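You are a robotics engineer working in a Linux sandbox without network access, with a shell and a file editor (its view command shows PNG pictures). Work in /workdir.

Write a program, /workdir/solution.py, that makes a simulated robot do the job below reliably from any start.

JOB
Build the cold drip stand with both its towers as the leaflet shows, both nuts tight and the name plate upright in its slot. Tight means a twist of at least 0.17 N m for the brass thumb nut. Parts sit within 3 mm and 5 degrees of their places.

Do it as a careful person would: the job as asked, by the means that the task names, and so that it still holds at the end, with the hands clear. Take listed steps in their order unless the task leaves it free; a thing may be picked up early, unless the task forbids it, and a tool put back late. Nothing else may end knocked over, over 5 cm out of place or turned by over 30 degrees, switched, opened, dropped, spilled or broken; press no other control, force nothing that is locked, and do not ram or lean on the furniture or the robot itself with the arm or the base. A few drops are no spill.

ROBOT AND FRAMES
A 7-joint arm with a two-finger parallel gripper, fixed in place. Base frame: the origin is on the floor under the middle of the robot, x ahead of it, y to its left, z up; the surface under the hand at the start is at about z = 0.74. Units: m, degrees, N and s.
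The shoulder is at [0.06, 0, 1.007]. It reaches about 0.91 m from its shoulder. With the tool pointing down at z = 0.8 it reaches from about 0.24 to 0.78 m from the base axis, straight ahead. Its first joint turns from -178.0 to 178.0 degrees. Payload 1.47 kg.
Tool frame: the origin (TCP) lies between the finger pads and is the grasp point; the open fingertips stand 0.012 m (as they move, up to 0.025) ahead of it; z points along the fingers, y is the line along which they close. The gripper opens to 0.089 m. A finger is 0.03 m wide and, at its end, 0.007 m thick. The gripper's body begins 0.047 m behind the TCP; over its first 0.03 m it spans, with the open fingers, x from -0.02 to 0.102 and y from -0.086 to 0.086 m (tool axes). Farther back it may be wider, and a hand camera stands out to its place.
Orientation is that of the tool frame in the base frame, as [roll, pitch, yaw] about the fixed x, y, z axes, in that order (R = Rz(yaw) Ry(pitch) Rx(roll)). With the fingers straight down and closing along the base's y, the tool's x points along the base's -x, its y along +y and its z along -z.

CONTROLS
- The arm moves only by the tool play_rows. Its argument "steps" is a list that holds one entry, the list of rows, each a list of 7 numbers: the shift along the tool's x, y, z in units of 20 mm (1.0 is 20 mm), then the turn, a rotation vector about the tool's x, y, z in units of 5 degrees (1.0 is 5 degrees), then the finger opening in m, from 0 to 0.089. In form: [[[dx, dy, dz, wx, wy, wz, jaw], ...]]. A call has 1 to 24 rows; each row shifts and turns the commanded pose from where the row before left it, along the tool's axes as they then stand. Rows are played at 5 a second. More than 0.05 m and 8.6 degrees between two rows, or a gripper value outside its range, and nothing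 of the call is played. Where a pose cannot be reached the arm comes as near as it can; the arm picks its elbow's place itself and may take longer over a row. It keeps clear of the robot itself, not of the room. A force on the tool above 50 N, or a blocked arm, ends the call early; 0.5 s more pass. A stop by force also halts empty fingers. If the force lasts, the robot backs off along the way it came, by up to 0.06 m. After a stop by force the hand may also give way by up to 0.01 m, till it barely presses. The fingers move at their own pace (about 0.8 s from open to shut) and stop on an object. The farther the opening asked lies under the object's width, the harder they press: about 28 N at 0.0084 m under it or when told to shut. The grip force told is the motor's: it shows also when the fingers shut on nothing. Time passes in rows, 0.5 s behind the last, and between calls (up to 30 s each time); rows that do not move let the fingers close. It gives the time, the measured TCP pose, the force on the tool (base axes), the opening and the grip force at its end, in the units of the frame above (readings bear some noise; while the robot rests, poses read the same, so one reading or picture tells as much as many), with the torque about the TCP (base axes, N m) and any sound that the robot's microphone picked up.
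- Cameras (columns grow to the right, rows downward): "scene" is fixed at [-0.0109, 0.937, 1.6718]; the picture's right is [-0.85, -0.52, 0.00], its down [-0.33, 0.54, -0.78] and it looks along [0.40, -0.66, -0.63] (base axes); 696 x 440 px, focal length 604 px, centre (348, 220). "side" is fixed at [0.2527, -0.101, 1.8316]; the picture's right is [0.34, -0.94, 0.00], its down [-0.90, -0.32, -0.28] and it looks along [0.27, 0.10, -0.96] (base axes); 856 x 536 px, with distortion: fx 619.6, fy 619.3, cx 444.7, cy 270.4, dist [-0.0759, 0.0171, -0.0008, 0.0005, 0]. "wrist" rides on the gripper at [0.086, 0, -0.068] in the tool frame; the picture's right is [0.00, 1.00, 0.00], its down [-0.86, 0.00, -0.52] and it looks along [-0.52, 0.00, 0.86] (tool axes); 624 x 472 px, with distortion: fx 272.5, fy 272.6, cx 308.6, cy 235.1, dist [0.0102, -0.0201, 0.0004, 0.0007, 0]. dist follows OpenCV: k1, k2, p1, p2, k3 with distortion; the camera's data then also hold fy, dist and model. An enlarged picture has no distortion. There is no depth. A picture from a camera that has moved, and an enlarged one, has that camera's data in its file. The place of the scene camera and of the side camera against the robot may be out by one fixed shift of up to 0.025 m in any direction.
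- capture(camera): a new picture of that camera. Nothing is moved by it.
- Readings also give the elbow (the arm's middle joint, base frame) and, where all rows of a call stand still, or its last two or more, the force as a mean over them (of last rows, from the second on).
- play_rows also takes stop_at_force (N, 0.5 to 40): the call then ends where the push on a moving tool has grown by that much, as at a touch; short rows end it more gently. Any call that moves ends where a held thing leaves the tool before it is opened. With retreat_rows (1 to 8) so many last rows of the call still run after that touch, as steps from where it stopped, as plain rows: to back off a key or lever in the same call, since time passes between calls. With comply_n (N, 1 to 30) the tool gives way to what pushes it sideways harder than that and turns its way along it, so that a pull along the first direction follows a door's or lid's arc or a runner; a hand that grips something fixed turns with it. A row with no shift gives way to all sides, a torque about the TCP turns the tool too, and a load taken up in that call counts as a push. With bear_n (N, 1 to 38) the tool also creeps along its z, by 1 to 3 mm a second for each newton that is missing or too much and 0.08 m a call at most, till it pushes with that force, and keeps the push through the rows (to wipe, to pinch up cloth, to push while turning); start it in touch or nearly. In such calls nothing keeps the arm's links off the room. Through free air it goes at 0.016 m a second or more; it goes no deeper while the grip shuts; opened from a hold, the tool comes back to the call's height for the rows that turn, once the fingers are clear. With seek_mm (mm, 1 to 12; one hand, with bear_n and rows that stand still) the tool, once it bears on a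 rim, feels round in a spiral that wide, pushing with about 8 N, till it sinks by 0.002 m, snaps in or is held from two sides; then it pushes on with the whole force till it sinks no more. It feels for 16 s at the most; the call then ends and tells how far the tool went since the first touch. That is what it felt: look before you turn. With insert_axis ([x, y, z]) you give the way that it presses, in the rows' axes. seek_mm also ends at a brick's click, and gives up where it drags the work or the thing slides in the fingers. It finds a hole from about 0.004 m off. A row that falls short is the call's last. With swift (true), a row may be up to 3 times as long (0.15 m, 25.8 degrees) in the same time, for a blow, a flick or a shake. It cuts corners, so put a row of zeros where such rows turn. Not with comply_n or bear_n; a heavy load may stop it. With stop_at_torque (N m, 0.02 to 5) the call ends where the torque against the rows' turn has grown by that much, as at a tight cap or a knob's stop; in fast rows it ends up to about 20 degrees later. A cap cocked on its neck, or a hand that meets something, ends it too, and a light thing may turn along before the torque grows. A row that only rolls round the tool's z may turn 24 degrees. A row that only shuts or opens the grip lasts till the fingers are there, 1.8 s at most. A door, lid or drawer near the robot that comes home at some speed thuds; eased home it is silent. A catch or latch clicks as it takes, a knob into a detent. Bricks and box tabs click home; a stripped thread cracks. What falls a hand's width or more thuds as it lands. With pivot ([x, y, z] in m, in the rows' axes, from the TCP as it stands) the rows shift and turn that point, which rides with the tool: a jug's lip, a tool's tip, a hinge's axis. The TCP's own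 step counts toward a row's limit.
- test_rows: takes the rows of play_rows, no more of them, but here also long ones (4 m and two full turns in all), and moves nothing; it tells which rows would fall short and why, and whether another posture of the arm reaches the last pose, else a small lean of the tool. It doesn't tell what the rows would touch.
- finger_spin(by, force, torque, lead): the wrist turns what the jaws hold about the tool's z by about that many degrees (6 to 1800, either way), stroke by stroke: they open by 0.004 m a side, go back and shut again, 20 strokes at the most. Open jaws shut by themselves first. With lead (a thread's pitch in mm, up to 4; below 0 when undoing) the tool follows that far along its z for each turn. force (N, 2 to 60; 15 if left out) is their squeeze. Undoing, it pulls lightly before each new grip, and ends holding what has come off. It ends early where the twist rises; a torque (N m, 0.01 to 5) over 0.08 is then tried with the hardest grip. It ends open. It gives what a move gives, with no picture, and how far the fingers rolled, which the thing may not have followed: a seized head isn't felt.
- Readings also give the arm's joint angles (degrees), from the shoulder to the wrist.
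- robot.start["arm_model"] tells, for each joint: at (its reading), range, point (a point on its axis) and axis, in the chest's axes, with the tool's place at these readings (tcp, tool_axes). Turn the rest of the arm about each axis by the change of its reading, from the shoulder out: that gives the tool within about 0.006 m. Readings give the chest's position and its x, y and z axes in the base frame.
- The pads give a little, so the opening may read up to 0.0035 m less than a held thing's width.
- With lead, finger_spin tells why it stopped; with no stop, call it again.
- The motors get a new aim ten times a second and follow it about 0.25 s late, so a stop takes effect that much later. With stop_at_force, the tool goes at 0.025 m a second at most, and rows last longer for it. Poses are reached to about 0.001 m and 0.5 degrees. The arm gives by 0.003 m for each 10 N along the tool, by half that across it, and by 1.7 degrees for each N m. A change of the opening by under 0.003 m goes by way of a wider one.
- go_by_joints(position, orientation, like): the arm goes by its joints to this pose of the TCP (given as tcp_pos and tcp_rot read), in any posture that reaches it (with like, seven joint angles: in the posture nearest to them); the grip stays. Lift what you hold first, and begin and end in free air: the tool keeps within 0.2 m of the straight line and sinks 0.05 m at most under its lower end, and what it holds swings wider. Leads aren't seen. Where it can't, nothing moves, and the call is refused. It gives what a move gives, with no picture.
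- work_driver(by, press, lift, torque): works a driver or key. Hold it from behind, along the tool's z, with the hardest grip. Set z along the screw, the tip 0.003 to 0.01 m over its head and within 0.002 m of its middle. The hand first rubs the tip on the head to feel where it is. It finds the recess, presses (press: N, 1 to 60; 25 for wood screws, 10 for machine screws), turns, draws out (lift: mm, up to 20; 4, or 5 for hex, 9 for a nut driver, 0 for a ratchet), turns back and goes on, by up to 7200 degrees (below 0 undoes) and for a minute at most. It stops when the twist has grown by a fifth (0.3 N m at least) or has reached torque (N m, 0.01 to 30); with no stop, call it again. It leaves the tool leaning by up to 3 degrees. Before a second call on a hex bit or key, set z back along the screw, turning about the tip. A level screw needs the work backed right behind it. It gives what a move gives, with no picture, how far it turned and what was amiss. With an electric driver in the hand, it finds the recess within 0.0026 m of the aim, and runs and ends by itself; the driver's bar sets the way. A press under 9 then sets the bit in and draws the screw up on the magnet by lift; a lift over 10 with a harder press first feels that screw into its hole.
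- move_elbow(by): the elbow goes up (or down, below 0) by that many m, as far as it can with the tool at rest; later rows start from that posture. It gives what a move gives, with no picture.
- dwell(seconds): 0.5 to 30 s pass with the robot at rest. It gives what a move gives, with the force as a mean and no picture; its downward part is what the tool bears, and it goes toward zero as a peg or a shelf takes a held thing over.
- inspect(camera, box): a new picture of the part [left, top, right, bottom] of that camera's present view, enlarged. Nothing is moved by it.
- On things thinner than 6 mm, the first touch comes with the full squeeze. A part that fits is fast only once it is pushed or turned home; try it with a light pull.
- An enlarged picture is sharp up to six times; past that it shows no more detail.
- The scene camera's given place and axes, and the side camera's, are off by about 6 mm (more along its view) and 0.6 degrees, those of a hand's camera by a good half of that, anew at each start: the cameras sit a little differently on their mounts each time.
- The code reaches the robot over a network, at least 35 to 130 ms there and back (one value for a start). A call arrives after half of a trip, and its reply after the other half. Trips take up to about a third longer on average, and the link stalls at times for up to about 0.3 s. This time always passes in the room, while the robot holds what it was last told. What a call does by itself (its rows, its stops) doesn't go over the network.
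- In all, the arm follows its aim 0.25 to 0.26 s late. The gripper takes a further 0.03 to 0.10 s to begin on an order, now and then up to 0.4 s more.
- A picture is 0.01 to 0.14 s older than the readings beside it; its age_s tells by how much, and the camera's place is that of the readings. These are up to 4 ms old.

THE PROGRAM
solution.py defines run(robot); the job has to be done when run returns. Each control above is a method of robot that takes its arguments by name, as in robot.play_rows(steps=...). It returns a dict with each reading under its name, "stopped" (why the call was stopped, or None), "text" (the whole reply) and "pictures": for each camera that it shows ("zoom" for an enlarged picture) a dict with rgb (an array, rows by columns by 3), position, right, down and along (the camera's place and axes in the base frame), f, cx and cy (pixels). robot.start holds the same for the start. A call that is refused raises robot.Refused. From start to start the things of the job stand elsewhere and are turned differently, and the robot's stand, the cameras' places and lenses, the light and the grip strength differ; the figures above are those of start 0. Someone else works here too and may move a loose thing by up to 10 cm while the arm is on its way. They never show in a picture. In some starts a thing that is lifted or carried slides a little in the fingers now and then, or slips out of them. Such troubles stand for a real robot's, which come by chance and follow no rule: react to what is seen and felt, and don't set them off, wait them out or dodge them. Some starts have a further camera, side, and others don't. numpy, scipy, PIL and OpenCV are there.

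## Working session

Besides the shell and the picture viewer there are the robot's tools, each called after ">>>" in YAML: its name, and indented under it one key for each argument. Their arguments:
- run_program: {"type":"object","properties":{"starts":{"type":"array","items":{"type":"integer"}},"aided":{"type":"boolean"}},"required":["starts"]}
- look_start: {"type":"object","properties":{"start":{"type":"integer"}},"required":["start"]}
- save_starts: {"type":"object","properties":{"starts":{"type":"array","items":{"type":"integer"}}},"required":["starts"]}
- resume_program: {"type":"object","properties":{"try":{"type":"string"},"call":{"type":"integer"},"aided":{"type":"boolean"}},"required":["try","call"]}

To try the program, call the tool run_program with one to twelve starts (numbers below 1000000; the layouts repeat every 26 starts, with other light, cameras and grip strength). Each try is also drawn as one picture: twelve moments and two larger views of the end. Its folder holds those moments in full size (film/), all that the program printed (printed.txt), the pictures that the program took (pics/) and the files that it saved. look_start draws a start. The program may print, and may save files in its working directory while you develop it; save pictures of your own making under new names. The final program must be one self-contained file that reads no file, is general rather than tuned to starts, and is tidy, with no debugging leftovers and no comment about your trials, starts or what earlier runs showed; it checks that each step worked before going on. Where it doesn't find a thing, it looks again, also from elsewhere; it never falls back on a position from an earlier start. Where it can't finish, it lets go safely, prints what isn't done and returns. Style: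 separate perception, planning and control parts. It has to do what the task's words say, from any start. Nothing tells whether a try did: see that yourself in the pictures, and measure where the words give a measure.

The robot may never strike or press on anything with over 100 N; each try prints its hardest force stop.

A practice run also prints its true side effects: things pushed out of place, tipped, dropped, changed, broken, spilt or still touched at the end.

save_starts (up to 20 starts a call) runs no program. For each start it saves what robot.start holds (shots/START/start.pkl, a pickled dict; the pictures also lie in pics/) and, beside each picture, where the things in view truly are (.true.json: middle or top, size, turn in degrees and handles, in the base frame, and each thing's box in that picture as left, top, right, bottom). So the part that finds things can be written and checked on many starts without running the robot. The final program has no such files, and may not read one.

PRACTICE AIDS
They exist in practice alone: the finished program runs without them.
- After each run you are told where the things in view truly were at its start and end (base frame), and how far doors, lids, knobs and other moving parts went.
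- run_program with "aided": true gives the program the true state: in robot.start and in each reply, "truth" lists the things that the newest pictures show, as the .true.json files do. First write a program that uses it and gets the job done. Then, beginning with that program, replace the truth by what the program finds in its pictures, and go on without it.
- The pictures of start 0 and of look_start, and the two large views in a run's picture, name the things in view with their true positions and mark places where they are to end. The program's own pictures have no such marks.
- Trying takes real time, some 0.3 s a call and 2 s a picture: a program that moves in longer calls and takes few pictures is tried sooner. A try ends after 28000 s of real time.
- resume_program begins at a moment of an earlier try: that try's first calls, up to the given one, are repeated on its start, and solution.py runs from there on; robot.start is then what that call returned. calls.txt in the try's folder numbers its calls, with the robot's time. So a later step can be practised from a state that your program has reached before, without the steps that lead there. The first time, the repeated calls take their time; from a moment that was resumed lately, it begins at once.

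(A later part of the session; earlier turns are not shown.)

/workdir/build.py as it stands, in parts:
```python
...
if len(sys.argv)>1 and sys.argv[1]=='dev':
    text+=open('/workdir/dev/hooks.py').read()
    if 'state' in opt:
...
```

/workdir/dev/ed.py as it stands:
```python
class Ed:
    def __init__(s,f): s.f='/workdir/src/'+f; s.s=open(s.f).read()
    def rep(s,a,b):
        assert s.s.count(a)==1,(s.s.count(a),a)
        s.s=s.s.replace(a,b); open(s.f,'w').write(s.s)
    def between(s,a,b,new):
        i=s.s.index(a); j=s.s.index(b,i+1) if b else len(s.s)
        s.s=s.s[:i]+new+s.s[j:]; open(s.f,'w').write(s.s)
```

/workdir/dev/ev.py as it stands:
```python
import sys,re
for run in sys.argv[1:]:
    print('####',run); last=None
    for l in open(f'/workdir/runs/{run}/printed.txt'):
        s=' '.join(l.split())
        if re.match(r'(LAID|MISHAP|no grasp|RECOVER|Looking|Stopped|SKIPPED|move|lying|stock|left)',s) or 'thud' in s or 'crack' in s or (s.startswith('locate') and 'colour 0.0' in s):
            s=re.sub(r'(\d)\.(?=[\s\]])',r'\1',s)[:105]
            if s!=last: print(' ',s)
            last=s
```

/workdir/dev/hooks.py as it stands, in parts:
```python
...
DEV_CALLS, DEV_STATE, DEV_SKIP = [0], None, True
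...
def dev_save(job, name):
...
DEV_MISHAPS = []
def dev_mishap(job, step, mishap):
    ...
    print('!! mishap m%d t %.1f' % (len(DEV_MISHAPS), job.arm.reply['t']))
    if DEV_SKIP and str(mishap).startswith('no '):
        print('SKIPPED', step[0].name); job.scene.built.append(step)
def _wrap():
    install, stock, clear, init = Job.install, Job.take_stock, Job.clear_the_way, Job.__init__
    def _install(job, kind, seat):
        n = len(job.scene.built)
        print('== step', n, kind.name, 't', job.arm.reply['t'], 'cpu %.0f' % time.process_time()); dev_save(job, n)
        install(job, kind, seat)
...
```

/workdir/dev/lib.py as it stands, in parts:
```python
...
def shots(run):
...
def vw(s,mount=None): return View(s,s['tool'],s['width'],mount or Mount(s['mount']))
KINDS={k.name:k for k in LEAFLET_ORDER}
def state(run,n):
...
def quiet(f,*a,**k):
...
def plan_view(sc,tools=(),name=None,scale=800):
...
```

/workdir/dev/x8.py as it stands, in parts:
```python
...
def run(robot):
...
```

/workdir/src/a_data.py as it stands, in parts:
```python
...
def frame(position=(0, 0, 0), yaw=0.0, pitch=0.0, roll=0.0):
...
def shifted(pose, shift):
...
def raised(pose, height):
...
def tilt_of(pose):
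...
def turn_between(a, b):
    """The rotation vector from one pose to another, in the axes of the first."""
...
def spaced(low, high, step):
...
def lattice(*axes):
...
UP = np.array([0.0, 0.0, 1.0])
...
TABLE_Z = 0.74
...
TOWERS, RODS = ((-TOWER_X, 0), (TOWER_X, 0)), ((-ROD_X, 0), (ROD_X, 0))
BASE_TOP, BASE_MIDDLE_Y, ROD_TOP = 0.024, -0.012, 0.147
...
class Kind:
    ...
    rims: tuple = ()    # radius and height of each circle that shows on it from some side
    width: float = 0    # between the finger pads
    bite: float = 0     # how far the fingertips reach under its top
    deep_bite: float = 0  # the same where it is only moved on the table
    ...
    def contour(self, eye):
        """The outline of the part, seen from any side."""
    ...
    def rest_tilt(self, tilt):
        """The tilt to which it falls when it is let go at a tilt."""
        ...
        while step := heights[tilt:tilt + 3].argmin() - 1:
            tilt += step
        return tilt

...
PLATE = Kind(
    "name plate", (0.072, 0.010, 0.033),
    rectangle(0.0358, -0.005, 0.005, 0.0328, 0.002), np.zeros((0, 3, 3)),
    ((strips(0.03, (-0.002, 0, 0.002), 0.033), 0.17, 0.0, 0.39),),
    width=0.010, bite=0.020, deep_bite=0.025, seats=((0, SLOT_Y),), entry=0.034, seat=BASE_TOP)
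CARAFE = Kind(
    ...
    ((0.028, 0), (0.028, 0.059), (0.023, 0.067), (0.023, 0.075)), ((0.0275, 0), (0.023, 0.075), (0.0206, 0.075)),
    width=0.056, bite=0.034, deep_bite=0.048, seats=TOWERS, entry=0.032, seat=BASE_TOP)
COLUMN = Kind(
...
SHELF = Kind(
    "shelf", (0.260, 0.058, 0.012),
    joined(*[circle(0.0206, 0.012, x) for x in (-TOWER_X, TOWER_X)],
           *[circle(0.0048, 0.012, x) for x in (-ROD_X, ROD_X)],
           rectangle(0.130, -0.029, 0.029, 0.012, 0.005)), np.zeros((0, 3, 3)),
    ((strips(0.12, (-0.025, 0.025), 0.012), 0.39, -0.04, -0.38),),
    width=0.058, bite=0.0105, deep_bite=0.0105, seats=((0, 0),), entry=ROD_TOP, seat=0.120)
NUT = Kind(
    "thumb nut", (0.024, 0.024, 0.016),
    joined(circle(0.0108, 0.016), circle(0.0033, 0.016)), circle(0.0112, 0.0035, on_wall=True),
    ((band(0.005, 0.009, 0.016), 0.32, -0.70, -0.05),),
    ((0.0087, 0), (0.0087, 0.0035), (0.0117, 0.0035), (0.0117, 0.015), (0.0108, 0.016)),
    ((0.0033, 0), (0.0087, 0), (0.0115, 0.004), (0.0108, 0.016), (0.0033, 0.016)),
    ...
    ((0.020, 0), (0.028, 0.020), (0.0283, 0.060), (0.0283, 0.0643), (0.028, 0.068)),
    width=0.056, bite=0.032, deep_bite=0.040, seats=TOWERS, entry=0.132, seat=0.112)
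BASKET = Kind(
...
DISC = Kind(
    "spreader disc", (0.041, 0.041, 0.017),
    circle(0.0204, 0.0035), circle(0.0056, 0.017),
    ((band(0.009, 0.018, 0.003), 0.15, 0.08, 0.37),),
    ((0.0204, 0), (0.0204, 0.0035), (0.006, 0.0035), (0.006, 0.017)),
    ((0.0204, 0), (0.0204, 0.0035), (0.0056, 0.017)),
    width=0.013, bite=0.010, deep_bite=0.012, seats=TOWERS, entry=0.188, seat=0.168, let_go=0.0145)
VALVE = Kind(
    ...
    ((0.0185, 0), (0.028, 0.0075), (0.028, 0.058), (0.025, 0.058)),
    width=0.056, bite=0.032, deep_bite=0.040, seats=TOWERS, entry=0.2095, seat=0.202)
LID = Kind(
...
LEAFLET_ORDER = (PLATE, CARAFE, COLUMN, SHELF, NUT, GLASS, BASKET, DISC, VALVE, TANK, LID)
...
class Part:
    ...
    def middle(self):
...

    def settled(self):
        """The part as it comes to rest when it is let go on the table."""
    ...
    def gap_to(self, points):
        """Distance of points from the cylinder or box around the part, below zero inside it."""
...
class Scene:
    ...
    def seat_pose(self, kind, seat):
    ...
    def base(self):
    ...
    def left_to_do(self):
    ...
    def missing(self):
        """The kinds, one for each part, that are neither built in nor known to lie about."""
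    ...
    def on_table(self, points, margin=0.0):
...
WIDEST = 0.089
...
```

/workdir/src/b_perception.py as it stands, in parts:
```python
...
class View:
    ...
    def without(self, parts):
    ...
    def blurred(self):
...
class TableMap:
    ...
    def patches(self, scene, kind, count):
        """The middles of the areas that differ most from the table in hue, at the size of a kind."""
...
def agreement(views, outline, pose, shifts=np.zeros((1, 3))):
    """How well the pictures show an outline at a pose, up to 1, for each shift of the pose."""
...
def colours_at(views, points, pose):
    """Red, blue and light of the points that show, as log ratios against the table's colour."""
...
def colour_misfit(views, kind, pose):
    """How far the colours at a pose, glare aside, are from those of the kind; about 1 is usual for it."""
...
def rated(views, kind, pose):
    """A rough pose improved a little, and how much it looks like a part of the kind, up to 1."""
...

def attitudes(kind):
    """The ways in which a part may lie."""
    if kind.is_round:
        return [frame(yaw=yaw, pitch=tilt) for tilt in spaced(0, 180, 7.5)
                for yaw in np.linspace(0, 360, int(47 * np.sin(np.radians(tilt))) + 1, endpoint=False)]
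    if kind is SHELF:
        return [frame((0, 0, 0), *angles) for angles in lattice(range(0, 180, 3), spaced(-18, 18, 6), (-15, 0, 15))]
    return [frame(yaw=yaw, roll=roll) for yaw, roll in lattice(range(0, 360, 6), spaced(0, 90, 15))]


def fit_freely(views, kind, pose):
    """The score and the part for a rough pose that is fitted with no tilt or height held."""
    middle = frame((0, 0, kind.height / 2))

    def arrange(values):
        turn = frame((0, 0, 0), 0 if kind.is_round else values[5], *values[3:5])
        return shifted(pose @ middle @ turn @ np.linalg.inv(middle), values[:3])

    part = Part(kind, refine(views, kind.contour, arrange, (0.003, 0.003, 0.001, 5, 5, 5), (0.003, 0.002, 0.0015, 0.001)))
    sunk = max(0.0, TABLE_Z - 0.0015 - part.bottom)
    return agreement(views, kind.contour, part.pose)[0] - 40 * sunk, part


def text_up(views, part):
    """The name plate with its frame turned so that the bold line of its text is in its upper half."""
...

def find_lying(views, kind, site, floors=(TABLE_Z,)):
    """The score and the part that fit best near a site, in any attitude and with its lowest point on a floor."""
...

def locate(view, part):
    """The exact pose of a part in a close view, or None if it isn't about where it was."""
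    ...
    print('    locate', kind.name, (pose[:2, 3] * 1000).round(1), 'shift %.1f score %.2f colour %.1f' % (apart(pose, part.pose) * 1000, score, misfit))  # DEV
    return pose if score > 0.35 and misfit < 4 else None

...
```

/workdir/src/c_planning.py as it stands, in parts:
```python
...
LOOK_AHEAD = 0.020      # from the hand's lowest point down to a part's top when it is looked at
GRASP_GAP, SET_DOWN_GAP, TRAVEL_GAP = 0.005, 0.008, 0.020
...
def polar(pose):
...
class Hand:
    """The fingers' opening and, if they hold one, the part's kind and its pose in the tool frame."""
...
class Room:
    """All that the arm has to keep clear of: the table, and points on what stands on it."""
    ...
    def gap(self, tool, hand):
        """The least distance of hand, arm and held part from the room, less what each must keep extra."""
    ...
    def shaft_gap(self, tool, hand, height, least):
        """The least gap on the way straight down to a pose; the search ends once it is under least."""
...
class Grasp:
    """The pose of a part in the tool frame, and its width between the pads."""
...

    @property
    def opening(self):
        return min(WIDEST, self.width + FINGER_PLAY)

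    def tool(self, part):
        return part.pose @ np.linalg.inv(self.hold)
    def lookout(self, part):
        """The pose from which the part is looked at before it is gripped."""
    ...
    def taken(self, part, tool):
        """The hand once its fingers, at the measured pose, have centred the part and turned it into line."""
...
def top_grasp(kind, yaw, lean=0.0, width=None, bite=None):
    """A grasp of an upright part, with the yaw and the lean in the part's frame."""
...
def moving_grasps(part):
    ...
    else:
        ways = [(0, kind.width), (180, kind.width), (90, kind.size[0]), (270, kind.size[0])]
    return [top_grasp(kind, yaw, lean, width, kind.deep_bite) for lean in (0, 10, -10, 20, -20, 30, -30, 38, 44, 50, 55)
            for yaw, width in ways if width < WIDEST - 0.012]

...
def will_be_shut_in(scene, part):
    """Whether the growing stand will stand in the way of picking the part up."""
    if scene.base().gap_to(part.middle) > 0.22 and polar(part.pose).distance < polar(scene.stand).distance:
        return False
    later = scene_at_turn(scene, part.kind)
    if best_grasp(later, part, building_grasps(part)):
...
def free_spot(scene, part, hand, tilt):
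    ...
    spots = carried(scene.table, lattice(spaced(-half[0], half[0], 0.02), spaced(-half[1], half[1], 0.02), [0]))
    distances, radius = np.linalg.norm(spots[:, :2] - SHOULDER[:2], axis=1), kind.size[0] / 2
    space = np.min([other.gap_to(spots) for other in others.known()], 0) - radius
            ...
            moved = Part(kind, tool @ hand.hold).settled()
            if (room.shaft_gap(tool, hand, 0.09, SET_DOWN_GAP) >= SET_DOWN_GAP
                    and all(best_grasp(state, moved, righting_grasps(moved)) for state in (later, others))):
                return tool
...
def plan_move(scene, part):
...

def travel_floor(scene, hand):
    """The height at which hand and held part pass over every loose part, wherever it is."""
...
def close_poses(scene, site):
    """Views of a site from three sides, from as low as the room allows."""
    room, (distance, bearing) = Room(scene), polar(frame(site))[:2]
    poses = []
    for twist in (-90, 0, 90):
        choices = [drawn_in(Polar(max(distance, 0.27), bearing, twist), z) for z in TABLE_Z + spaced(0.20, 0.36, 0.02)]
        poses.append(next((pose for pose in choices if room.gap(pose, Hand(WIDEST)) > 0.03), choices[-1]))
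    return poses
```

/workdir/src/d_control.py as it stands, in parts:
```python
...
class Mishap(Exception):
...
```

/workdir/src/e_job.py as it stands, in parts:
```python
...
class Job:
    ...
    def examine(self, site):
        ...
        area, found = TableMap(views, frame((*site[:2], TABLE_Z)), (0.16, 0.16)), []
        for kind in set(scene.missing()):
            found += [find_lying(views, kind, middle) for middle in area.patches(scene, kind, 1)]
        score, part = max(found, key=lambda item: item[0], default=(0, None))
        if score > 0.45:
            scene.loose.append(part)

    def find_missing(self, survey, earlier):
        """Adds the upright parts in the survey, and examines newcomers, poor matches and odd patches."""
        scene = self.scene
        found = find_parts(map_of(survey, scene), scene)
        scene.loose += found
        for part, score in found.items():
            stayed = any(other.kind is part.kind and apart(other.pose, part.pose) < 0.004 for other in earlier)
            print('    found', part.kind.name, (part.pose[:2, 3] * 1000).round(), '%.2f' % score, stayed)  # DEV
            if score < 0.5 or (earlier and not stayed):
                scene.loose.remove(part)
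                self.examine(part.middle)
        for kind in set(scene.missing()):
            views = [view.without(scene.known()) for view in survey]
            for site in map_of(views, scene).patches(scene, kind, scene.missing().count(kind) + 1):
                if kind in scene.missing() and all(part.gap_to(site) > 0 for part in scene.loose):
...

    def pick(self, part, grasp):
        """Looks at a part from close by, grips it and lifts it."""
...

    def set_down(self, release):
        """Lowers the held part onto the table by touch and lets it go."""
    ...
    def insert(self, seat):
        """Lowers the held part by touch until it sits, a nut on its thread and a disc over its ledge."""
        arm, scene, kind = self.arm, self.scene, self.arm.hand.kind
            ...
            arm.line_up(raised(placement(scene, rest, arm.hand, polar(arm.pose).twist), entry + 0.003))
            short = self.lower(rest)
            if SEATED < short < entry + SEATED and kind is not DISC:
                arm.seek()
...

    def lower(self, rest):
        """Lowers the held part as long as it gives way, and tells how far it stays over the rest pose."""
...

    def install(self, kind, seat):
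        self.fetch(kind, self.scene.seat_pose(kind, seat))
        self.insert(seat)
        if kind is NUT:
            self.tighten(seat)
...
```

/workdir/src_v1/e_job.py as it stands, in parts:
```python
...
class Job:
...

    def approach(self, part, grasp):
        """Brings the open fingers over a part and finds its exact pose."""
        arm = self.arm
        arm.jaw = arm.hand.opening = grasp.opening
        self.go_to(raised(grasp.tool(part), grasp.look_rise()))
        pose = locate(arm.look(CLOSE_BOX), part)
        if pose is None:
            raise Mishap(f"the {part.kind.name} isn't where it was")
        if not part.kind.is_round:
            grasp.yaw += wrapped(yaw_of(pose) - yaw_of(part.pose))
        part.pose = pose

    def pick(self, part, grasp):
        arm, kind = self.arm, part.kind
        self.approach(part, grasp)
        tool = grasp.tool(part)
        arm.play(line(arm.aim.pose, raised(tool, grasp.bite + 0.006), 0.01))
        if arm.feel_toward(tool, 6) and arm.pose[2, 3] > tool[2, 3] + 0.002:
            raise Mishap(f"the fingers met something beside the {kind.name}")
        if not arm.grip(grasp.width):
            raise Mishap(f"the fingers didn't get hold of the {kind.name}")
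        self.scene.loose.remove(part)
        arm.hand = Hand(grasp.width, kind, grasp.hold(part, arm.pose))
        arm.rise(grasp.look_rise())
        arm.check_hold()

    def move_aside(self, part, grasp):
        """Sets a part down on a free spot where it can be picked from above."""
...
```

View /workdir/pics/a.png

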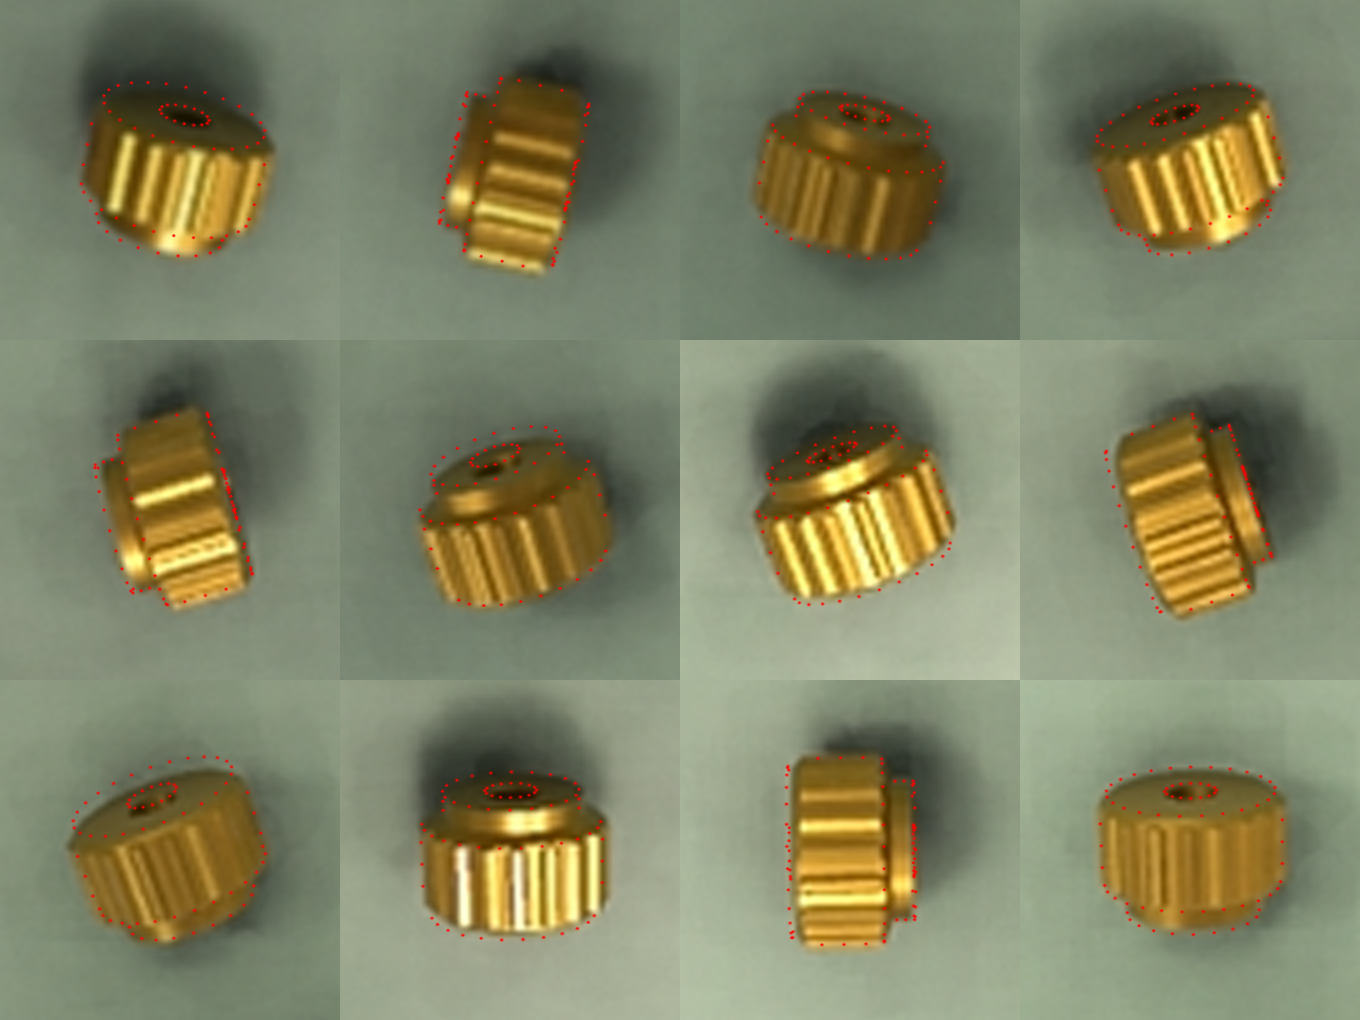

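```bash
cd /workdir && cp -r src src_v3
cat > /tmp/e1.py <<'E'
exec(open('/workdir/dev/ed.py').read())
e=Ed('a_data.py')
e.rep('''    width: float = 0    # between the finger pads
''','''    least_score: float = 0.65  # how well its outline has to show in a close view
    width: float = 0    # between the finger pads
    span: float = 0     # the same along a long part, round its ends or through its holes
''')
e.rep("width=0.010, bite=0.020","width=0.010, span=0.072, bite=0.020")
e.rep("width=0.058, bite=0.0105","width=0.058, span=0.058, bite=0.0105")
e.rep("    width=0.056, bite=0.034,","    least_score=0.4, width=0.056, bite=0.034,")
e.rep("    width=0.056, bite=0.032, deep_bite=0.040, seats=TOWERS, entry=0.132","    least_score=0.4, width=0.056, bite=0.032, deep_bite=0.040, seats=TOWERS, entry=0.132")
e.rep("    width=0.056, bite=0.032, deep_bite=0.040, seats=TOWERS, entry=0.2095","    least_score=0.4, width=0.056, bite=0.032, deep_bite=0.040, seats=TOWERS, entry=0.2095")
e.rep("    width=0.013, bite","    least_score=0.55, width=0.013, bite")
e.rep("            tilt += step\n        return tilt","            tilt += int(step)\n        return tilt")
e=Ed('c_planning.py')
e.rep("(90, kind.size[0]), (270, kind.size[0])]","(90, kind.span), (270, kind.span)]")
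e.rep("            for yaw, width in ways if width < WIDEST - 0.012]","            for yaw, width in ways]")
e=Ed('b_perception.py')
e.between("def attitudes(kind):","def fit_freely",'''def attitudes(kind):
    """The ways in which a part may rest, as a list of headings for each."""
    if kind.is_round:
        return [[frame(yaw=yaw, pitch=tilt) for yaw in range(0, 360, 6 if tilt % 180 else 360)]
                for tilt in {kind.rest_tilt(tilt) for tilt in range(0, 181, 3)}]
    if kind is SHELF:
        return [[frame(yaw=yaw, pitch=pitch, roll=roll) for yaw in range(0, 180, 2)]
                for pitch, roll in lattice(spaced(-18, 18, 6), (-15, 0, 15))]
    return [[frame(yaw=yaw, roll=roll) for yaw in range(0, 360, 5)] for roll in (0, 90)]


def hue_misfit(views, part):
    """How far the hue all over a part is from that of its kind; about 1 is usual for it."""
    seen, (_, red, blue, _) = colours_at(views, part.kind.surface, part.pose), part.kind.colours[0]
    return np.hypot(*(np.median(seen, 0)[:2] - (red, blue))) / (0.05 + 0.2 * np.hypot(red, blue)) if len(seen) else 9.0


''')
e.rep('''    return agreement(views, kind.contour, part.pose)[0] - 40 * sunk, part
''','''    doubt = 40 * sunk + 0.04 * max(0.0, hue_misfit(views, part) ** 2 - 1)
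    return agreement(views, kind.contour, part.pose)[0] - doubt, part
''')
e.between("def find_lying(","def locate(",'''def find_lying(views, kind, site):
    """The score and the part that fit best on the table near a site, in any attitude."""
    soft = [view.blurred() for view in views]
    steps = spaced(-0.03, 0.03, 0.002)
    shifts, fits = lattice(steps, steps, [TABLE_Z]), []
    for headings in attitudes(kind):
        rough = []
        for attitude in headings:
            part = Part(kind, attitude)
            pose = shifted(attitude, (*(site - part.middle)[:2], -part.bottom))
            scores = agreement(soft, lambda eye: kind.contour(eye)[::2], pose, shifts)
            rough.append((scores.max(), shifted(pose, shifts[scores.argmax()])))
        fits += [fit_freely(views, kind, pose) for _, pose in sorted(rough, key=lambda item: -item[0])[:6]]
    score, part = max(fits, key=lambda item: item[0])
    print('    lying', kind.name, (part.middle * 1000).round(1), 'bottom %.1f hue %.1f' % ((part.bottom - TABLE_Z) * 1000, hue_misfit(views, part)), ' '.join('%.2f/%.0f' % (a, tilt_of(b.pose)) for a, b in sorted(fits, key=lambda item: -item[0])[:7]))  # DEV
    part = text_up(views, part) if kind is PLATE else part
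    rests = np.linalg.norm(turn_between(part.pose, part.settled().pose)) < 9 and part.bottom < TABLE_Z + 0.003
    return score, part.settled() if rests else part


''')
e.rep("    return pose if score > 0.35 and misfit < 4 else None","    return pose if score > (0.4 if part.has_fallen else kind.least_score) and misfit < 4 else None")
E
python3 /tmp/e1.py; cat > dev/p26.py <<'E'
exec(open('/workdir/dev/lib.py').read())
import re
from multiprocessing import Pool
def cases(run):
    out=[]; last=None; site=None
    for l in open(f'/workdir/runs/{run}/printed.txt'):
        if l.startswith('   shot'): last=int(l.split()[1])
        m=re.match(r'\s+patches (.*?) \[\(\[(.*?)\]',l)
        if m: site=np.array(eval(m[2])+(.75,))
        m=re.match(r'\s+lying (.*?) \[(.*?)\].*? (-?\d\.\d\d/\d+)',l)
        if m and not any(c[2]==m[1] and np.abs(c[3]-site).max()<.008 for c in out): out.append((run,last,m[1],site,m[2],m[3]))
    return out
def job(run):
    S=shots(run); res=[]
    for _,last,name,site,old,sc in cases(run):
        V=[vw(S[i]) for i in (last-2,last-1,last)]; t=time.time()
        (s,p),txt=quiet(find_lying,V,KINDS[name],site)
        tr=[(np.linalg.norm(np.array(x['centre'][:2])-p.middle[:2]),x['name'].split()[-1]) for x in (S[last]['truth'] or []) if 'centre' in x]
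        d,nm=min(tr,default=(9,''))
        res.append('%s %3d %-7s old %-9s new %.2f/%-3.0f %s | %s %.0f | %.0fs'%(run[9:],last,name.split()[-1],sc,s,tilt_of(p.pose),' '.join(txt.split('bottom')[1].split()[:3]),nm if d<.05 else '-',d*1000,time.time()-t))
    return '\n'.join(res)
if __name__=='__main__':
    for r in Pool(3).map(job,sys.argv[1:]): print(r)
E
nproc; time OMP_NUM_THREADS=1 python3 dev/p26.py 021_start9 021_start10 021_start5 021_start8 021_start11 021_start15
```

```text
2
9  29 column  old 0.25/22   new -0.07/90  -0.8 hue 2.6 | valve 22 | 6s
9  29 carafe  old 0.32/13   new 0.09/180 -0.8 hue 2.5 | valve 11 | 9s
9  29 valve   old 0.76/179  new 0.71/180 -1.8 hue 0.2 | valve 1 | 10s
9  32 column  old 0.59/119  new 0.85/90  -1.0 hue 0.0 | column 0 | 8s
9  32 carafe  old 0.33/91   new 0.13/90  -0.6 hue 2.7 | column 38 | 9s
9  32 nut     old 0.53/99   new 0.26/90  0.9 hue 2.5 | column 18 | 10s
9  35 carafe  old 0.81/89   new 0.78/90  -0.7 hue 1.3 | carafe 0 | 7s
9  35 nut     old 0.36/91   new 0.27/90  -1.5 hue 2.2 | carafe 24 | 11s
9  38 nut     old 0.77/96   new 0.21/90  -1.5 hue 2.4 | column 4 | 8s
9 101 nut     old 0.52/146  new 0.62/90  0.8 hue 0.9 | - 134 | 8s
9 146 nut     old 0.51/48   new 0.61/90  -0.1 hue 0.9 | - 132 | 11s
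10  28 column  old 0.24/23   new -0.13/90  0.7 hue 3.1 | valve 28 | 8s
10  28 carafe  old 0.38/30   new 0.15/90  -1.6 hue 2.3 | valve 7 | 5s
10  28 valve   old 0.79/3    new 0.79/0   -0.7 hue 0.2 | valve 1 | 7s
10  28 nut     old 0.43/30   new -0.21/53  2.0 hue 4.0 | valve 4 | 10s
10  31 column  old 0.30/75   new 0.22/90  -0.7 hue 0.7 | carafe 19 | 8s
10  31 carafe  old 0.77/90   new 0.74/90  -1.5 hue 1.3 | carafe 1 | 10s
10  31 nut     old 0.35/74   new 0.28/90  0.9 hue 2.2 | carafe 24 | 12s
10  34 column  old 0.85/90   new 0.84/90  -0.4 hue 0.2 | column 1 | 8s
10  34 nut     old 0.47/83   new 0.27/90  -1.1 hue 2.4 | column 3 | 9s
10  37 nut     old 0.52/53   new 0.58/90  -0.4 hue 0.9 | - 89 | 9s
5  28 glass   old 0.13/164  new 0.11/180 -1.5 hue 0.8 | - 85 | 12s
5  28 valve   old 0.15/16   new -0.01/0   -0.3 hue 2.1 | - 79 | 11s
5  28 nut     old 0.55/16   new 0.60/90  0.6 hue 0.9 | - 84 | 11s
5  31 glass   old 0.30/153  new 0.25/180 -0.7 hue 0.7 | valve 1 | 11s
5  31 valve   old 0.76/90   new 0.74/90  0.4 hue 1.2 | valve 1 | 9s
5  34 glass   old 0.58/179  new 0.58/180 -0.4 hue 0.4 | glass 0 | 8s
5  94 nut     old 0.39/90   new -0.15/90  -1.4 hue 3.8 | valve 16 | 10s
5 100 glass   old 0.12/170  new 0.11/180 0.2 hue 0.9 | - 70 | 12s
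5 100 nut     old 0.49/29   new 0.67/90  1.4 hue 1.2 | - 74 | 11s
5 147 valve   old 0.16/162  new 0.01/0   -2.1 hue 2.1 | - 76 | 6s
5 200 glass   old 0.68/1    new 0.65/0   -2.5 hue 0.3 | glass 2 | 10s
5 200 valve   old 0.42/169  new 0.33/180 -0.3 hue 1.4 | glass 2 | 10s
5 254 valve   old 0.40/29   new 0.36/180 -3.6 hue 1.1 | glass 1 | 7s
8  28 tank    old 0.42/90   new 0.24/90  -1.1 hue 2.2 | basket 9 | 14s
8  28 column  old 0.27/143  new -0.14/180 0.3 hue 2.8 | basket 21 | 6s
8  28 basket  old 0.74/84   new 0.75/83  0.6 hue 0.7 | basket 1 | 8s
8  28 disc    old 0.41/155  new 0.41/138 -1.0 hue 0.7 | basket 22 | 6s
8  31 tank    old 0.65/90   new 0.66/90  -0.6 hue 0.5 | tank 1 | 16s
8  31 column  old 0.30/106  new -0.14/90  0.2 hue 3.1 | tank 29 | 5s
8  31 disc    old 0.33/82   new -0.08/138 1.1 hue 3.0 | tank 20 | 3s
8  34 column  old 0.69/96   new 0.82/90  -1.4 hue 0.2 | column 1 | 4s
8  34 disc    old 0.50/89   new 0.22/138 0.1 hue 1.6 | column 39 | 3s
8  37 disc    old 0.89/3    new 0.89/0   -0.8 hue 0.4 | disc 1 | 3s
8 125 tank    old 0.43/4    new 0.46/0   0.4 hue 1.4 | tank 1 | 10s
8 188 tank    old 0.41/98   new -0.70/38  -0.3 hue 4.8 | - 98 | 10s
11  27 glass   old 0.71/6    new 0.80/0   0.1 hue 0.3 | glass 1 | 11s
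11  27 basket  old 0.39/24   new 0.32/180 1.8 hue 1.3 | glass 4 | 8s
11  30 basket  old 0.64/163  new 0.27/83  -0.6 hue 1.5 | lid 12 | 9s
11  30 lid     old 0.92/176  new 0.92/180 0.6 hue 0.1 | lid 1 | 10s
11  33 basket  old 0.72/83   new 0.72/83  0.7 hue 0.5 | basket 1 | 8s
15  28 tank    old 0.81/1    new 0.81/0   0.5 hue 0.4 | tank 1 | 13s
15  28 column  old 0.17/22   new -0.20/90  -1.5 hue 3.2 | tank 37 | 4s
15  28 basket  old 0.48/179  new 0.34/179 3.7 hue 2.1 | tank 1 | 6s
15  31 column  old 0.20/142  new -0.14/90  0.0 hue 3.1 | basket 23 | 5s
15  31 basket  old 0.70/83   new 0.69/83  0.2 hue 0.5 | basket 0 | 6s
15  34 column  old 0.81/90   new 0.80/90  -0.8 hue 0.3 | column 0 | 5s
real	3m8.610s
user	6m1.624s
sys	0m2.956s
```

```bash
cd /workdir && cat > dev/p27.py <<'E'
exec(open('/workdir/dev/lib.py').read())
import re
from multiprocessing import Pool
def find_over(views, kind, seat):
    steps = spaced(-0.008, 0.008, 0.002)
    shifts = lattice(steps, steps, spaced(0, kind.entry - kind.seat + 0.002, 0.002))
    soft, fits = [view.blurred() for view in views], []
    for pitch, roll in [(0, 0), (7, 0), (-7, 0), (0, 10), (0, -10)]:
        pose = seat @ frame(pitch=pitch, roll=roll)
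        pose = shifted(pose, shifts[agreement(soft, kind.contour, pose, shifts).argmax()])
        fits.append(fit_freely(views, kind, pose)[1])
    sc=[agreement(views, kind.outline, p.pose)[0] - 0.04 * max(0.0, colour_misfit(views, kind, p.pose) ** 2 - 1) for p in fits]
    p=fits[int(np.argmax(sc))]
    return max(sc), p, agreement(views, kind.contour, p.pose)[0], colour_misfit(views, kind, p.pose), hue_misfit(views,p)
ALL=[(k,s) for k in LEAFLET_ORDER for s in k.seats]
def job(run):
    S=shots(run); L=open(f'/workdir/runs/{run}/printed.txt').read().split('\n'); res=[]
    for i,l in enumerate(L):
        if l.startswith('SEATVIEWS'):
            n=int(l.split()[1]); ids=[int(x.split()[1]) for x in L[i:i+16] if x.startswith('   shot')][:3]
            sc=state(run,n-1); V=[vw(S[j]) for j in ids]; t=''
            for m in (n-1,n):
                if m<20 and (m==n-1 or True):
                    k,s=ALL[m]; seat=sc.seat_pose(k,s); a,p,c,cm,h=find_over(V,k,seat)
                    t+='%-7s %5.2f c%.2f col%.1f hue%.1f %-18s t%2.0f | '%(k.name.split()[-1],a,c,cm,h,((np.linalg.inv(seat)@p.pose)[:3,3]*1000).round(1),tilt_of(p.pose))
            res.append('%s %2d '%(run[9:],n)+t)
    return '\n'.join(res)
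if __name__=='__main__':
    for r in Pool(2).map(job,sys.argv[1:]): print(r)
E
time OMP_NUM_THREADS=1 python3 dev/p27.py 021_start9 021_start11
```

```text
9  1 plate    0.99 c0.72 col0.4 hue0.4 [-0.9  3.  -0.8]   t 5 | carafe   0.43 c0.42 col2.0 hue1.7 [ 1.   0.9 -0.6]   t 9 | 
9  2 carafe   0.70 c0.77 col1.4 hue1.3 [-0.2  0.1  0.7]   t 0 | carafe   0.41 c0.41 col2.1 hue1.6 [ 0.1  3.  -0.9]   t 9 | 
9  3 carafe   0.66 c0.78 col1.4 hue1.3 [ 0.4 -0.2  0.6]   t 0 | column   0.04 c0.22 col1.4 hue1.4 [  1.  -10.2  42.1] t 6 | 
9  4 column   0.67 c0.69 col0.7 hue0.3 [0.1 0.3 0.6]      t 0 | column   0.03 c0.18 col1.8 hue1.5 [ 2.1 -8.  54.2]   t 7 | 
9  5 column   0.66 c0.70 col0.9 hue0.1 [-0.4 -0.3  0.9]   t 0 | shelf    0.19 c0.19 col0.9 hue1.7 [-6.  -6.3 27.3]   t 7 | 
9  6 shelf    0.83 c0.83 col0.1 hue0.2 [-0.4  0.4  0.4]   t 1 | nut     -0.34 c0.17 col3.8 hue3.3 [ 3.1 -2.3  2. ]   t 4 | 
9  7 nut      0.91 c0.70 col1.0 hue0.3 [-0.5  0.   5.6]   t 2 | nut     -0.47 c0.27 col4.4 hue4.0 [11.  -0.6 15. ]   t 4 | 
11  1 plate    0.99 c0.72 col0.5 hue0.5 [-0.7  3.1 -0.6]   t 5 | carafe   0.41 c0.40 col2.0 hue1.7 [ 0.7  0.7 -1.3]   t 8 | 
11  2 carafe   0.69 c0.77 col1.4 hue1.2 [-0.4  0.9  0.4]   t 0 | carafe   0.41 c0.45 col2.2 hue1.7 [0.3 3.3 0. ]      t 9 | 
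11  3 carafe   0.66 c0.79 col1.4 hue1.2 [-0.6  0.4  0.4]   t 0 | column   0.05 c0.15 col1.3 hue1.3 [ 3.1 -7.3 21.9]   t 8 | 
11  4 column   0.69 c0.68 col0.7 hue0.2 [-0.1 -0.6  0.4]   t 0 | column   0.04 c0.13 col1.7 hue1.4 [-5.7 -9.3 48.8]   t 8 | 
11  5 column   0.66 c0.68 col0.9 hue0.0 [0.2 0.3 0.3]      t 0 | shelf    0.14 c0.16 col0.8 hue1.8 [-5.5 -8.1 20.1]   t11 | 
11  6 shelf    0.83 c0.83 col0.1 hue0.2 [-0.4  0.5  0.1]   t 1 | nut     -0.36 c0.14 col3.8 hue3.4 [ 4.1 -0.1  4.6]   t 8 | 
11  7 nut      0.88 c0.83 col0.9 hue0.3 [-0.2 -0.1  5.6]   t 2 | nut     -0.43 c0.14 col3.9 hue3.3 [-7.9 -4.9  0.4]   t 4 | 
11  8 nut      0.83 c0.81 col1.5 hue0.3 [ 1.  -0.9  5.4]   t 4 | glass   -1.91 c0.07 col7.1 hue5.4 [-8.   7.8  0.1]   t10 | 
11  9 glass    0.54 c0.80 col2.9 hue2.0 [-0.7  0.6  0.7]   t 0 | glass   -0.38 c0.17 col3.6 hue4.9 [-7.9  1.8 22.7]   t 7 | 
11 10 glass    0.38 c0.80 col3.3 hue1.9 [-1.   1.   0.8]   t 0 | basket   0.27 c0.43 col1.8 hue0.7 [-1.7 -7.2 -2.1]   t12 | 
11 11 basket   0.91 c0.84 col0.4 hue0.0 [-1.   0.9  0.2]   t 0 | basket   0.32 c0.41 col1.6 hue0.7 [-6.3  3.4 -1.4]   t 3 | 
11 12 basket   0.91 c0.84 col0.5 hue0.1 [-1.7  0.9  0.2]   t 1 | disc     0.07 c0.52 col3.6 hue0.7 [-1.6  1.  17.7]   t 5 | 
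11 13 disc     0.47 c0.58 col2.4 hue0.2 [-0.5  0.9  9.9]   t13 | disc     0.08 c0.46 col3.7 hue0.8 [-2.1  0.6 16.8]   t 2 | 
11 14 disc     0.40 c0.53 col2.4 hue0.1 [-1.6  0.4 -0.6]   t 2 | valve    0.06 c0.26 col1.5 hue0.3 [-3.   0.1 -1.6]   t 9 | 
11 15 valve    0.89 c0.79 col0.3 hue0.2 [-0.5  1.7  0.2]   t 1 | valve    0.21 c0.28 col1.0 hue0.4 [-1.4  7.1 -0.6]   t 9 | 
11 16 valve    0.86 c0.78 col0.9 hue0.2 [-0.5  1.2  0.1]   t 0 | tank    -0.11 c0.23 col2.6 hue2.6 [-1.5 -2.8  0.6]   t 9 | 
11 17 tank     0.77 c0.73 col0.6 hue0.9 [-1.   0.3  0.3]   t 0 | tank    -0.12 c0.23 col3.0 hue2.7 [-0.6  1.   0.1]   t 2 | 
11 18 tank     0.71 c0.73 col0.5 hue1.0 [-1.3  0.9  0.4]   t 0 | lid     -0.10 c0.43 col3.9 hue3.6 [-1.5  0.8 -2.4]   t 6 | 
11 19 lid      0.88 c0.78 col0.3 hue0.2 [-1.   1.2  0. ]   t 1 | lid     -0.23 c0.40 col4.2 hue3.5 [-1.6  2.9 -0.2]   t 7 | 
11 20 lid      0.85 c0.76 col0.8 hue0.4 [0.1 1.8 0.2]      t 1 | 
real	1m12.807s
user	1m41.089s
sys	0m2.750s
```

```bash
cd /workdir && cat > /tmp/e2.py <<'E'
exec(open('/workdir/dev/ed.py').read())
e=Ed('a_data.py')
e.rep('''    def settled(self):''','''    @property
    def is_on_stand(self):
        return self.bottom > TABLE_Z + BASE_TOP - 0.005

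    def settled(self):''')
e=Ed('b_perception.py')
e.rep('''def locate(view, part):''','''def find_landed(views, kind, seat):
    """The part that has come to rest in its seat or a little over it, or None."""
    soft, fits = [view.blurred() for view in views], []
    steps = spaced(-0.008, 0.008, 0.002)
    shifts = lattice(steps, steps, spaced(0, kind.entry - kind.seat + 0.002, 0.002))
    for pitch, roll in ((0, 0), (7, 0), (-7, 0), (0, 10), (0, -10)):
        pose = seat @ frame(pitch=pitch, roll=roll)
        part = fit_freely(views, kind, shifted(pose, shifts[agreement(soft, kind.contour, pose, shifts).argmax()]))[1]
        fits.append(((rated(views, kind, part.pose)[0] + agreement(views, kind.contour, part.pose)[0]) / 2, part))
    score, part = max(fits, key=lambda item: item[0])
    print('    landed', kind.name, '%.2f' % score, ((np.linalg.inv(seat) @ part.pose)[:3, 3] * 1000).round(1), 'tilt %.0f' % tilt_of(part.pose))  # DEV
    if score < 0.46:
        return None
    top = shifted(seat, part.pose[:3, 3] - seat[:3, 3] + kind.height * (part.pose[:3, 2] - UP))
    return Part(kind, top) if tilt_of(part.pose) < 6 and kind is not SHELF else part


def locate(view, part):''')
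e=Ed('c_planning.py')
e.rep('''    if scene.base().gap_to(part.middle) > 0.22 and polar(part.pose).distance < polar(scene.stand).distance:
        return False
''','''    in_front = scene.base().gap_to(part.middle) > 0.22 and polar(part.pose).distance < polar(scene.stand).distance
    if in_front or part.is_on_stand:
        return False
''')
e.rep('''def travel_floor(''','''def grasp_in_place(scene, part, twist):
    """The grasp of a part on the stand, as if it had just been put there."""
    hand = Hand(part.kind.width, part.kind, top_grasp(part.kind, 0).hold)
    return Grasp(np.linalg.inv(placement(scene.without(part), part.pose, hand, twist)) @ part.pose, hand.opening)


def travel_floor(''')
e.rep('''    """Views of a site from three sides, from as low as the room allows."""
    room, (distance, bearing) = Room(scene), polar(frame(site))[:2]
''','''    """Views of a site from three sides, from as low as the room allows even with the next part built in."""
    room = Room(replace(scene, built=scene.built + scene.left_to_do()[:1]))
    distance, bearing = polar(frame(site))[:2]
''')
e.rep("room.gap(pose, Hand(WIDEST)) > 0.03)","room.gap(pose, Hand(WIDEST)) > 0.04)")
e=Ed('e_job.py')
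e.rep('''        for kind in set(scene.missing()):
            found += [find_lying(views, kind, middle) for middle in area.patches(scene, kind, 1)]
        score, part = max(found, key=lambda item: item[0], default=(0, None))
        if score > 0.45:
            scene.loose.append(part)
''','''        for kind in set(scene.missing()):
            middles = [middle for middle in area.patches(scene, kind, 1) if np.hypot(*(middle - site)[:2]) > 0.012]
            found += [find_lying(views, kind, middle) for middle in [site] + middles]
        score, part = max(found, key=lambda item: item[0], default=(0, None))
        if score > 0.43:
            scene.loose.append(part)

    def examine_seat(self):
        """Notes the part whose turn it is if it has come to rest on the stand."""
        kind, seat = self.scene.left_to_do()[0]
        pose = self.scene.seat_pose(kind, seat)
        part = find_landed(self.close_views(pose[:3, 3]), kind, pose)
        if part is not None:
            self.scene.loose.append(part)
''')
e.rep('''                self.examine(part.middle)
''','''                self.examine(part.middle)
        if earlier and scene.left_to_do()[0][0] in scene.missing() and not any(part.is_on_stand for part in scene.loose):
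            self.examine_seat()
''')
e.between("    def pick(self, part, grasp):","    def set_down(",'''    def approach(self, part, grasp):
        self.arm.jaw = self.arm.hand.opening = grasp.opening
        self.go_to(grasp.lookout(part))

    def take(self, part, grasp):
        """Goes down from the lookout and grips a part."""
        arm, name, tool = self.arm, part.kind.name, grasp.tool(part)
        arm.play(line(arm.aim.pose, raised(grasp.lookout(part), 0.006 - LOOK_AHEAD), 0.01))
        if arm.feel_toward(tool, 6) and arm.pose[2, 3] > tool[2, 3] + 0.002:
            raise Mishap(f"the fingers met something beside the {name}")
        if not arm.grip(grasp.width):
            raise Mishap(f"the fingers didn't get hold of the {name}")
        self.scene.loose.remove(part)
        arm.hand = grasp.taken(part, arm.pose)

    def pick(self, part, grasp):
        """Looks at a part from close by, grips it and lifts it."""
        self.approach(part, grasp)
        pose = locate(self.arm.look(CLOSE_BOX), part)
        if pose is None:
            raise Mishap(f"the {part.kind.name} isn't where it was")
        part.pose = pose
        self.take(part, grasp)
        self.arm.rise((grasp.lookout(part) - grasp.tool(part))[2, 3])
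        self.arm.check_hold()

''')
e.between("            short = self.lower(rest)\n            if SEATED","    def lower(",'''            if self.sink(seat):
                return
        raise Mishap(f"the {kind.name} doesn't go into its place")

    def sink(self, seat):
        """Feels the held part into its seat and tells whether it went in; if not, it is drawn out again."""
        kind = self.arm.hand.kind
        rest, entry = self.rest_pose(kind, seat), kind.entry - kind.seat - kind.let_go
        short = self.lower(rest)
        if SEATED < short < entry + SEATED and kind is not DISC:
            self.arm.seek()
            short = self.lower(rest)
        if -0.0035 - kind.let_go < short < SEATED:
            return True
        self.arm.rise(entry + HOVER - short, 0.003)
        return False

''')
e.rep('''        """Lowers the held part by touch until it sits, a nut on its thread and a disc over its ledge."""''','''        """Brings the held part to its seat: a nut onto its thread, and a disc over its ledge."""''')
e.rep('''        self.fetch(kind, self.scene.seat_pose(kind, seat))
        self.insert(seat)
        if kind is NUT:''','''        landed = next((part for part in self.scene.loose if part.kind is kind and part.is_on_stand), None)
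        if landed is None:
            self.fetch(kind, self.scene.seat_pose(kind, seat))
            self.insert(seat)
        else:
            self.reseat(landed, seat)
        if kind is NUT:''')
e.rep('''    def install(self''','''    def reseat(self, part, seat):
        """Takes hold of a part that rests on the stand and works it into its seat; a disc is left to be pressed."""
        grasp = grasp_in_place(self.scene, part, polar(self.arm.pose).twist)
        if part.kind is DISC:
            self.scene.loose.remove(part)
            return self.approach(Part(DISC, self.scene.seat_pose(DISC, seat)), grasp)
        self.approach(part, grasp)
        self.take(part, grasp)
        if not self.sink(seat):
            self.insert(seat)

    def install(self''')
s=open('/workdir/dev/hooks.py').read()
s=s.replace('''    if DEV_SKIP and str(mishap).startswith('no '):
        print('SKIPPED', step[0].name); job.scene.built.append(step)
''','''    if str(mishap).startswith('no ') or DEV_MISHAPS.count(step) > 3 or len(DEV_MISHAPS) > 7: raise mishap
''')
s=s.replace("dev_save(job, n)","dev_save(job, '%d%s' % (n, 'r' * sum(step == (kind, seat) for step in DEV_MISHAPS)))")
open('/workdir/dev/hooks.py','w').write(s)
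E
python3 /tmp/e2.py && sed -i 's/|move|lying|/|move|lying|landed|/' dev/ev.py && python3 build.py dev spin=1 && python3 - <<'E'
exec(open('/workdir/dev/lib.py').read())
sc=state('021_start15','up'); sh=[p for p in sc.loose if p.kind is SHELF][0]
print(will_be_shut_in(sc,sh)); m=plan_move(sc,sh); print(np.array(polar(m.grasp.tool(sh))),np.array(polar(m.release)))
new=Part(SHELF,m.release@m.grasp.hold); sc.loose.append(new)
plan_view(sc,[(m.grasp.tool(sh),m.grasp.opening)],'a')
E
```

```text
TrueTraceback (most recent call last):
  File "<stdin>", line 3, in <module>
AttributeError: 'NoneType' object has no attribute 'grasp'
```

View /workdir/pics/a.png

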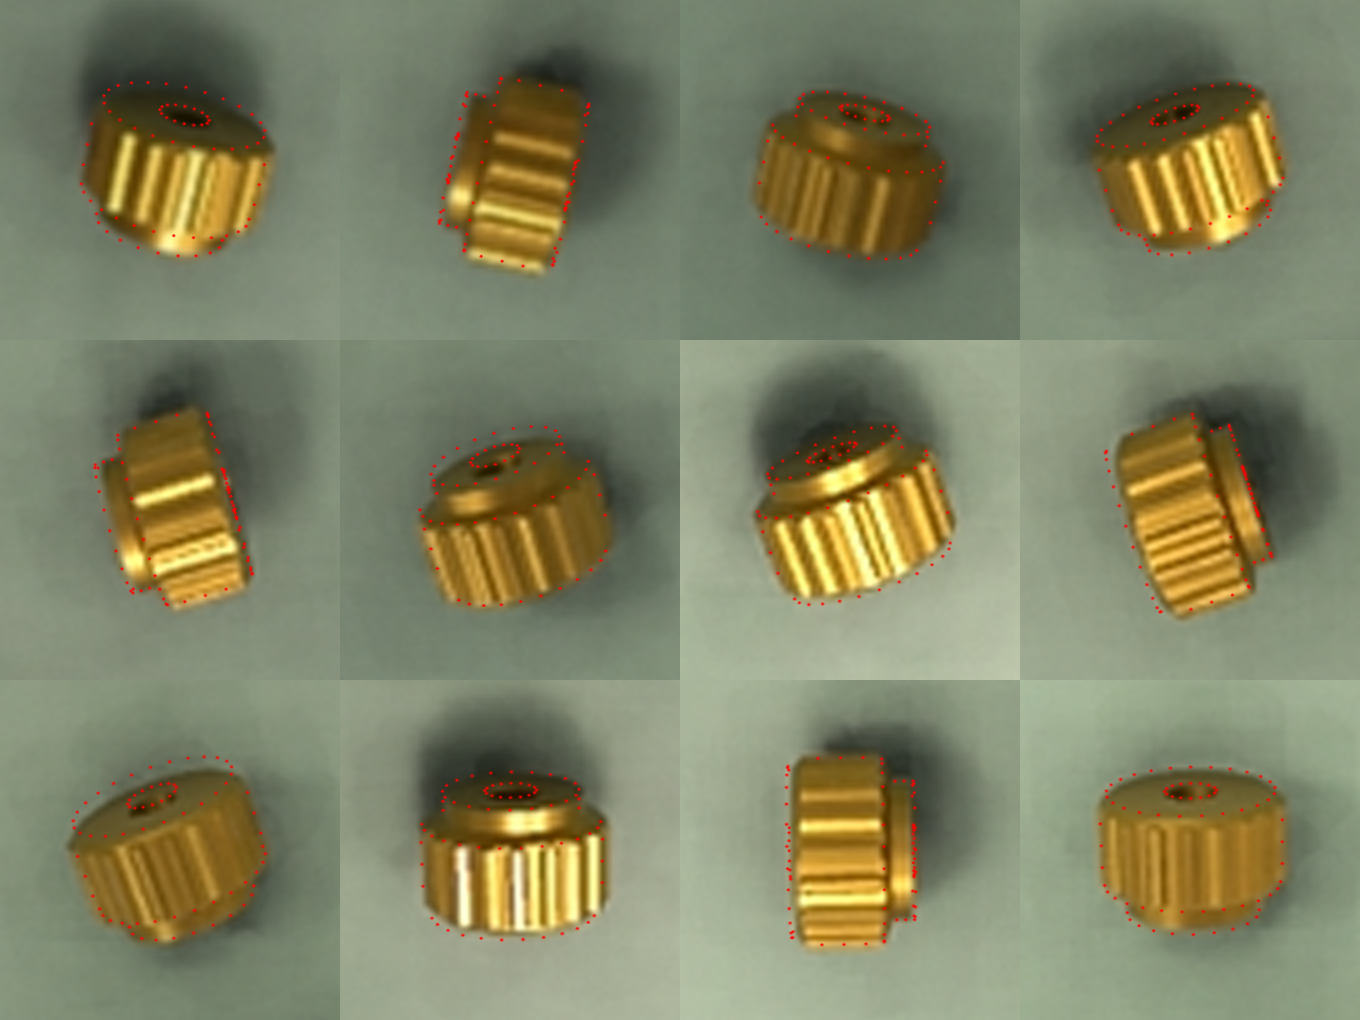

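```bash
cd /workdir && cat > /tmp/e3.py <<'E'
exec(open('/workdir/dev/ed.py').read())
e=Ed('c_planning.py')
e.rep("SHOULDER[:2], axis=1), kind.size[0] / 2","SHOULDER[:2], axis=1), kind.size[1] / 2")
e.rep('''            if (room.shaft_gap(tool, hand, 0.09, SET_DOWN_GAP) >= SET_DOWN_GAP
''','''            if (scene.on_table(moved.points, 0.02).all()
                    and room.shaft_gap(tool, hand, 0.09, SET_DOWN_GAP) >= SET_DOWN_GAP
''')
E
python3 /tmp/e3.py && python3 build.py dev spin=1 && python3 - <<'E'
exec(open('/workdir/dev/lib.py').read())
sc=state('021_start15','up'); sh=[p for p in sc.loose if p.kind is SHELF][0]
print(will_be_shut_in(sc,sh)); t=time.time(); m=plan_move(sc,sh); print(np.array(polar(m.grasp.tool(sh))),np.array(polar(m.release)),time.time()-t)
new=Part(SHELF,m.release@m.grasp.hold); sc.loose.append(new)
plan_view(sc,[(m.grasp.tool(sh),m.grasp.opening)],'b',600)
E
```

```text
True
[ 0.41 37.44  9.72  0.   -0.  ] [ 0.38 36.2   9.72  0.   -0.  ] 0.07365560531616211
```

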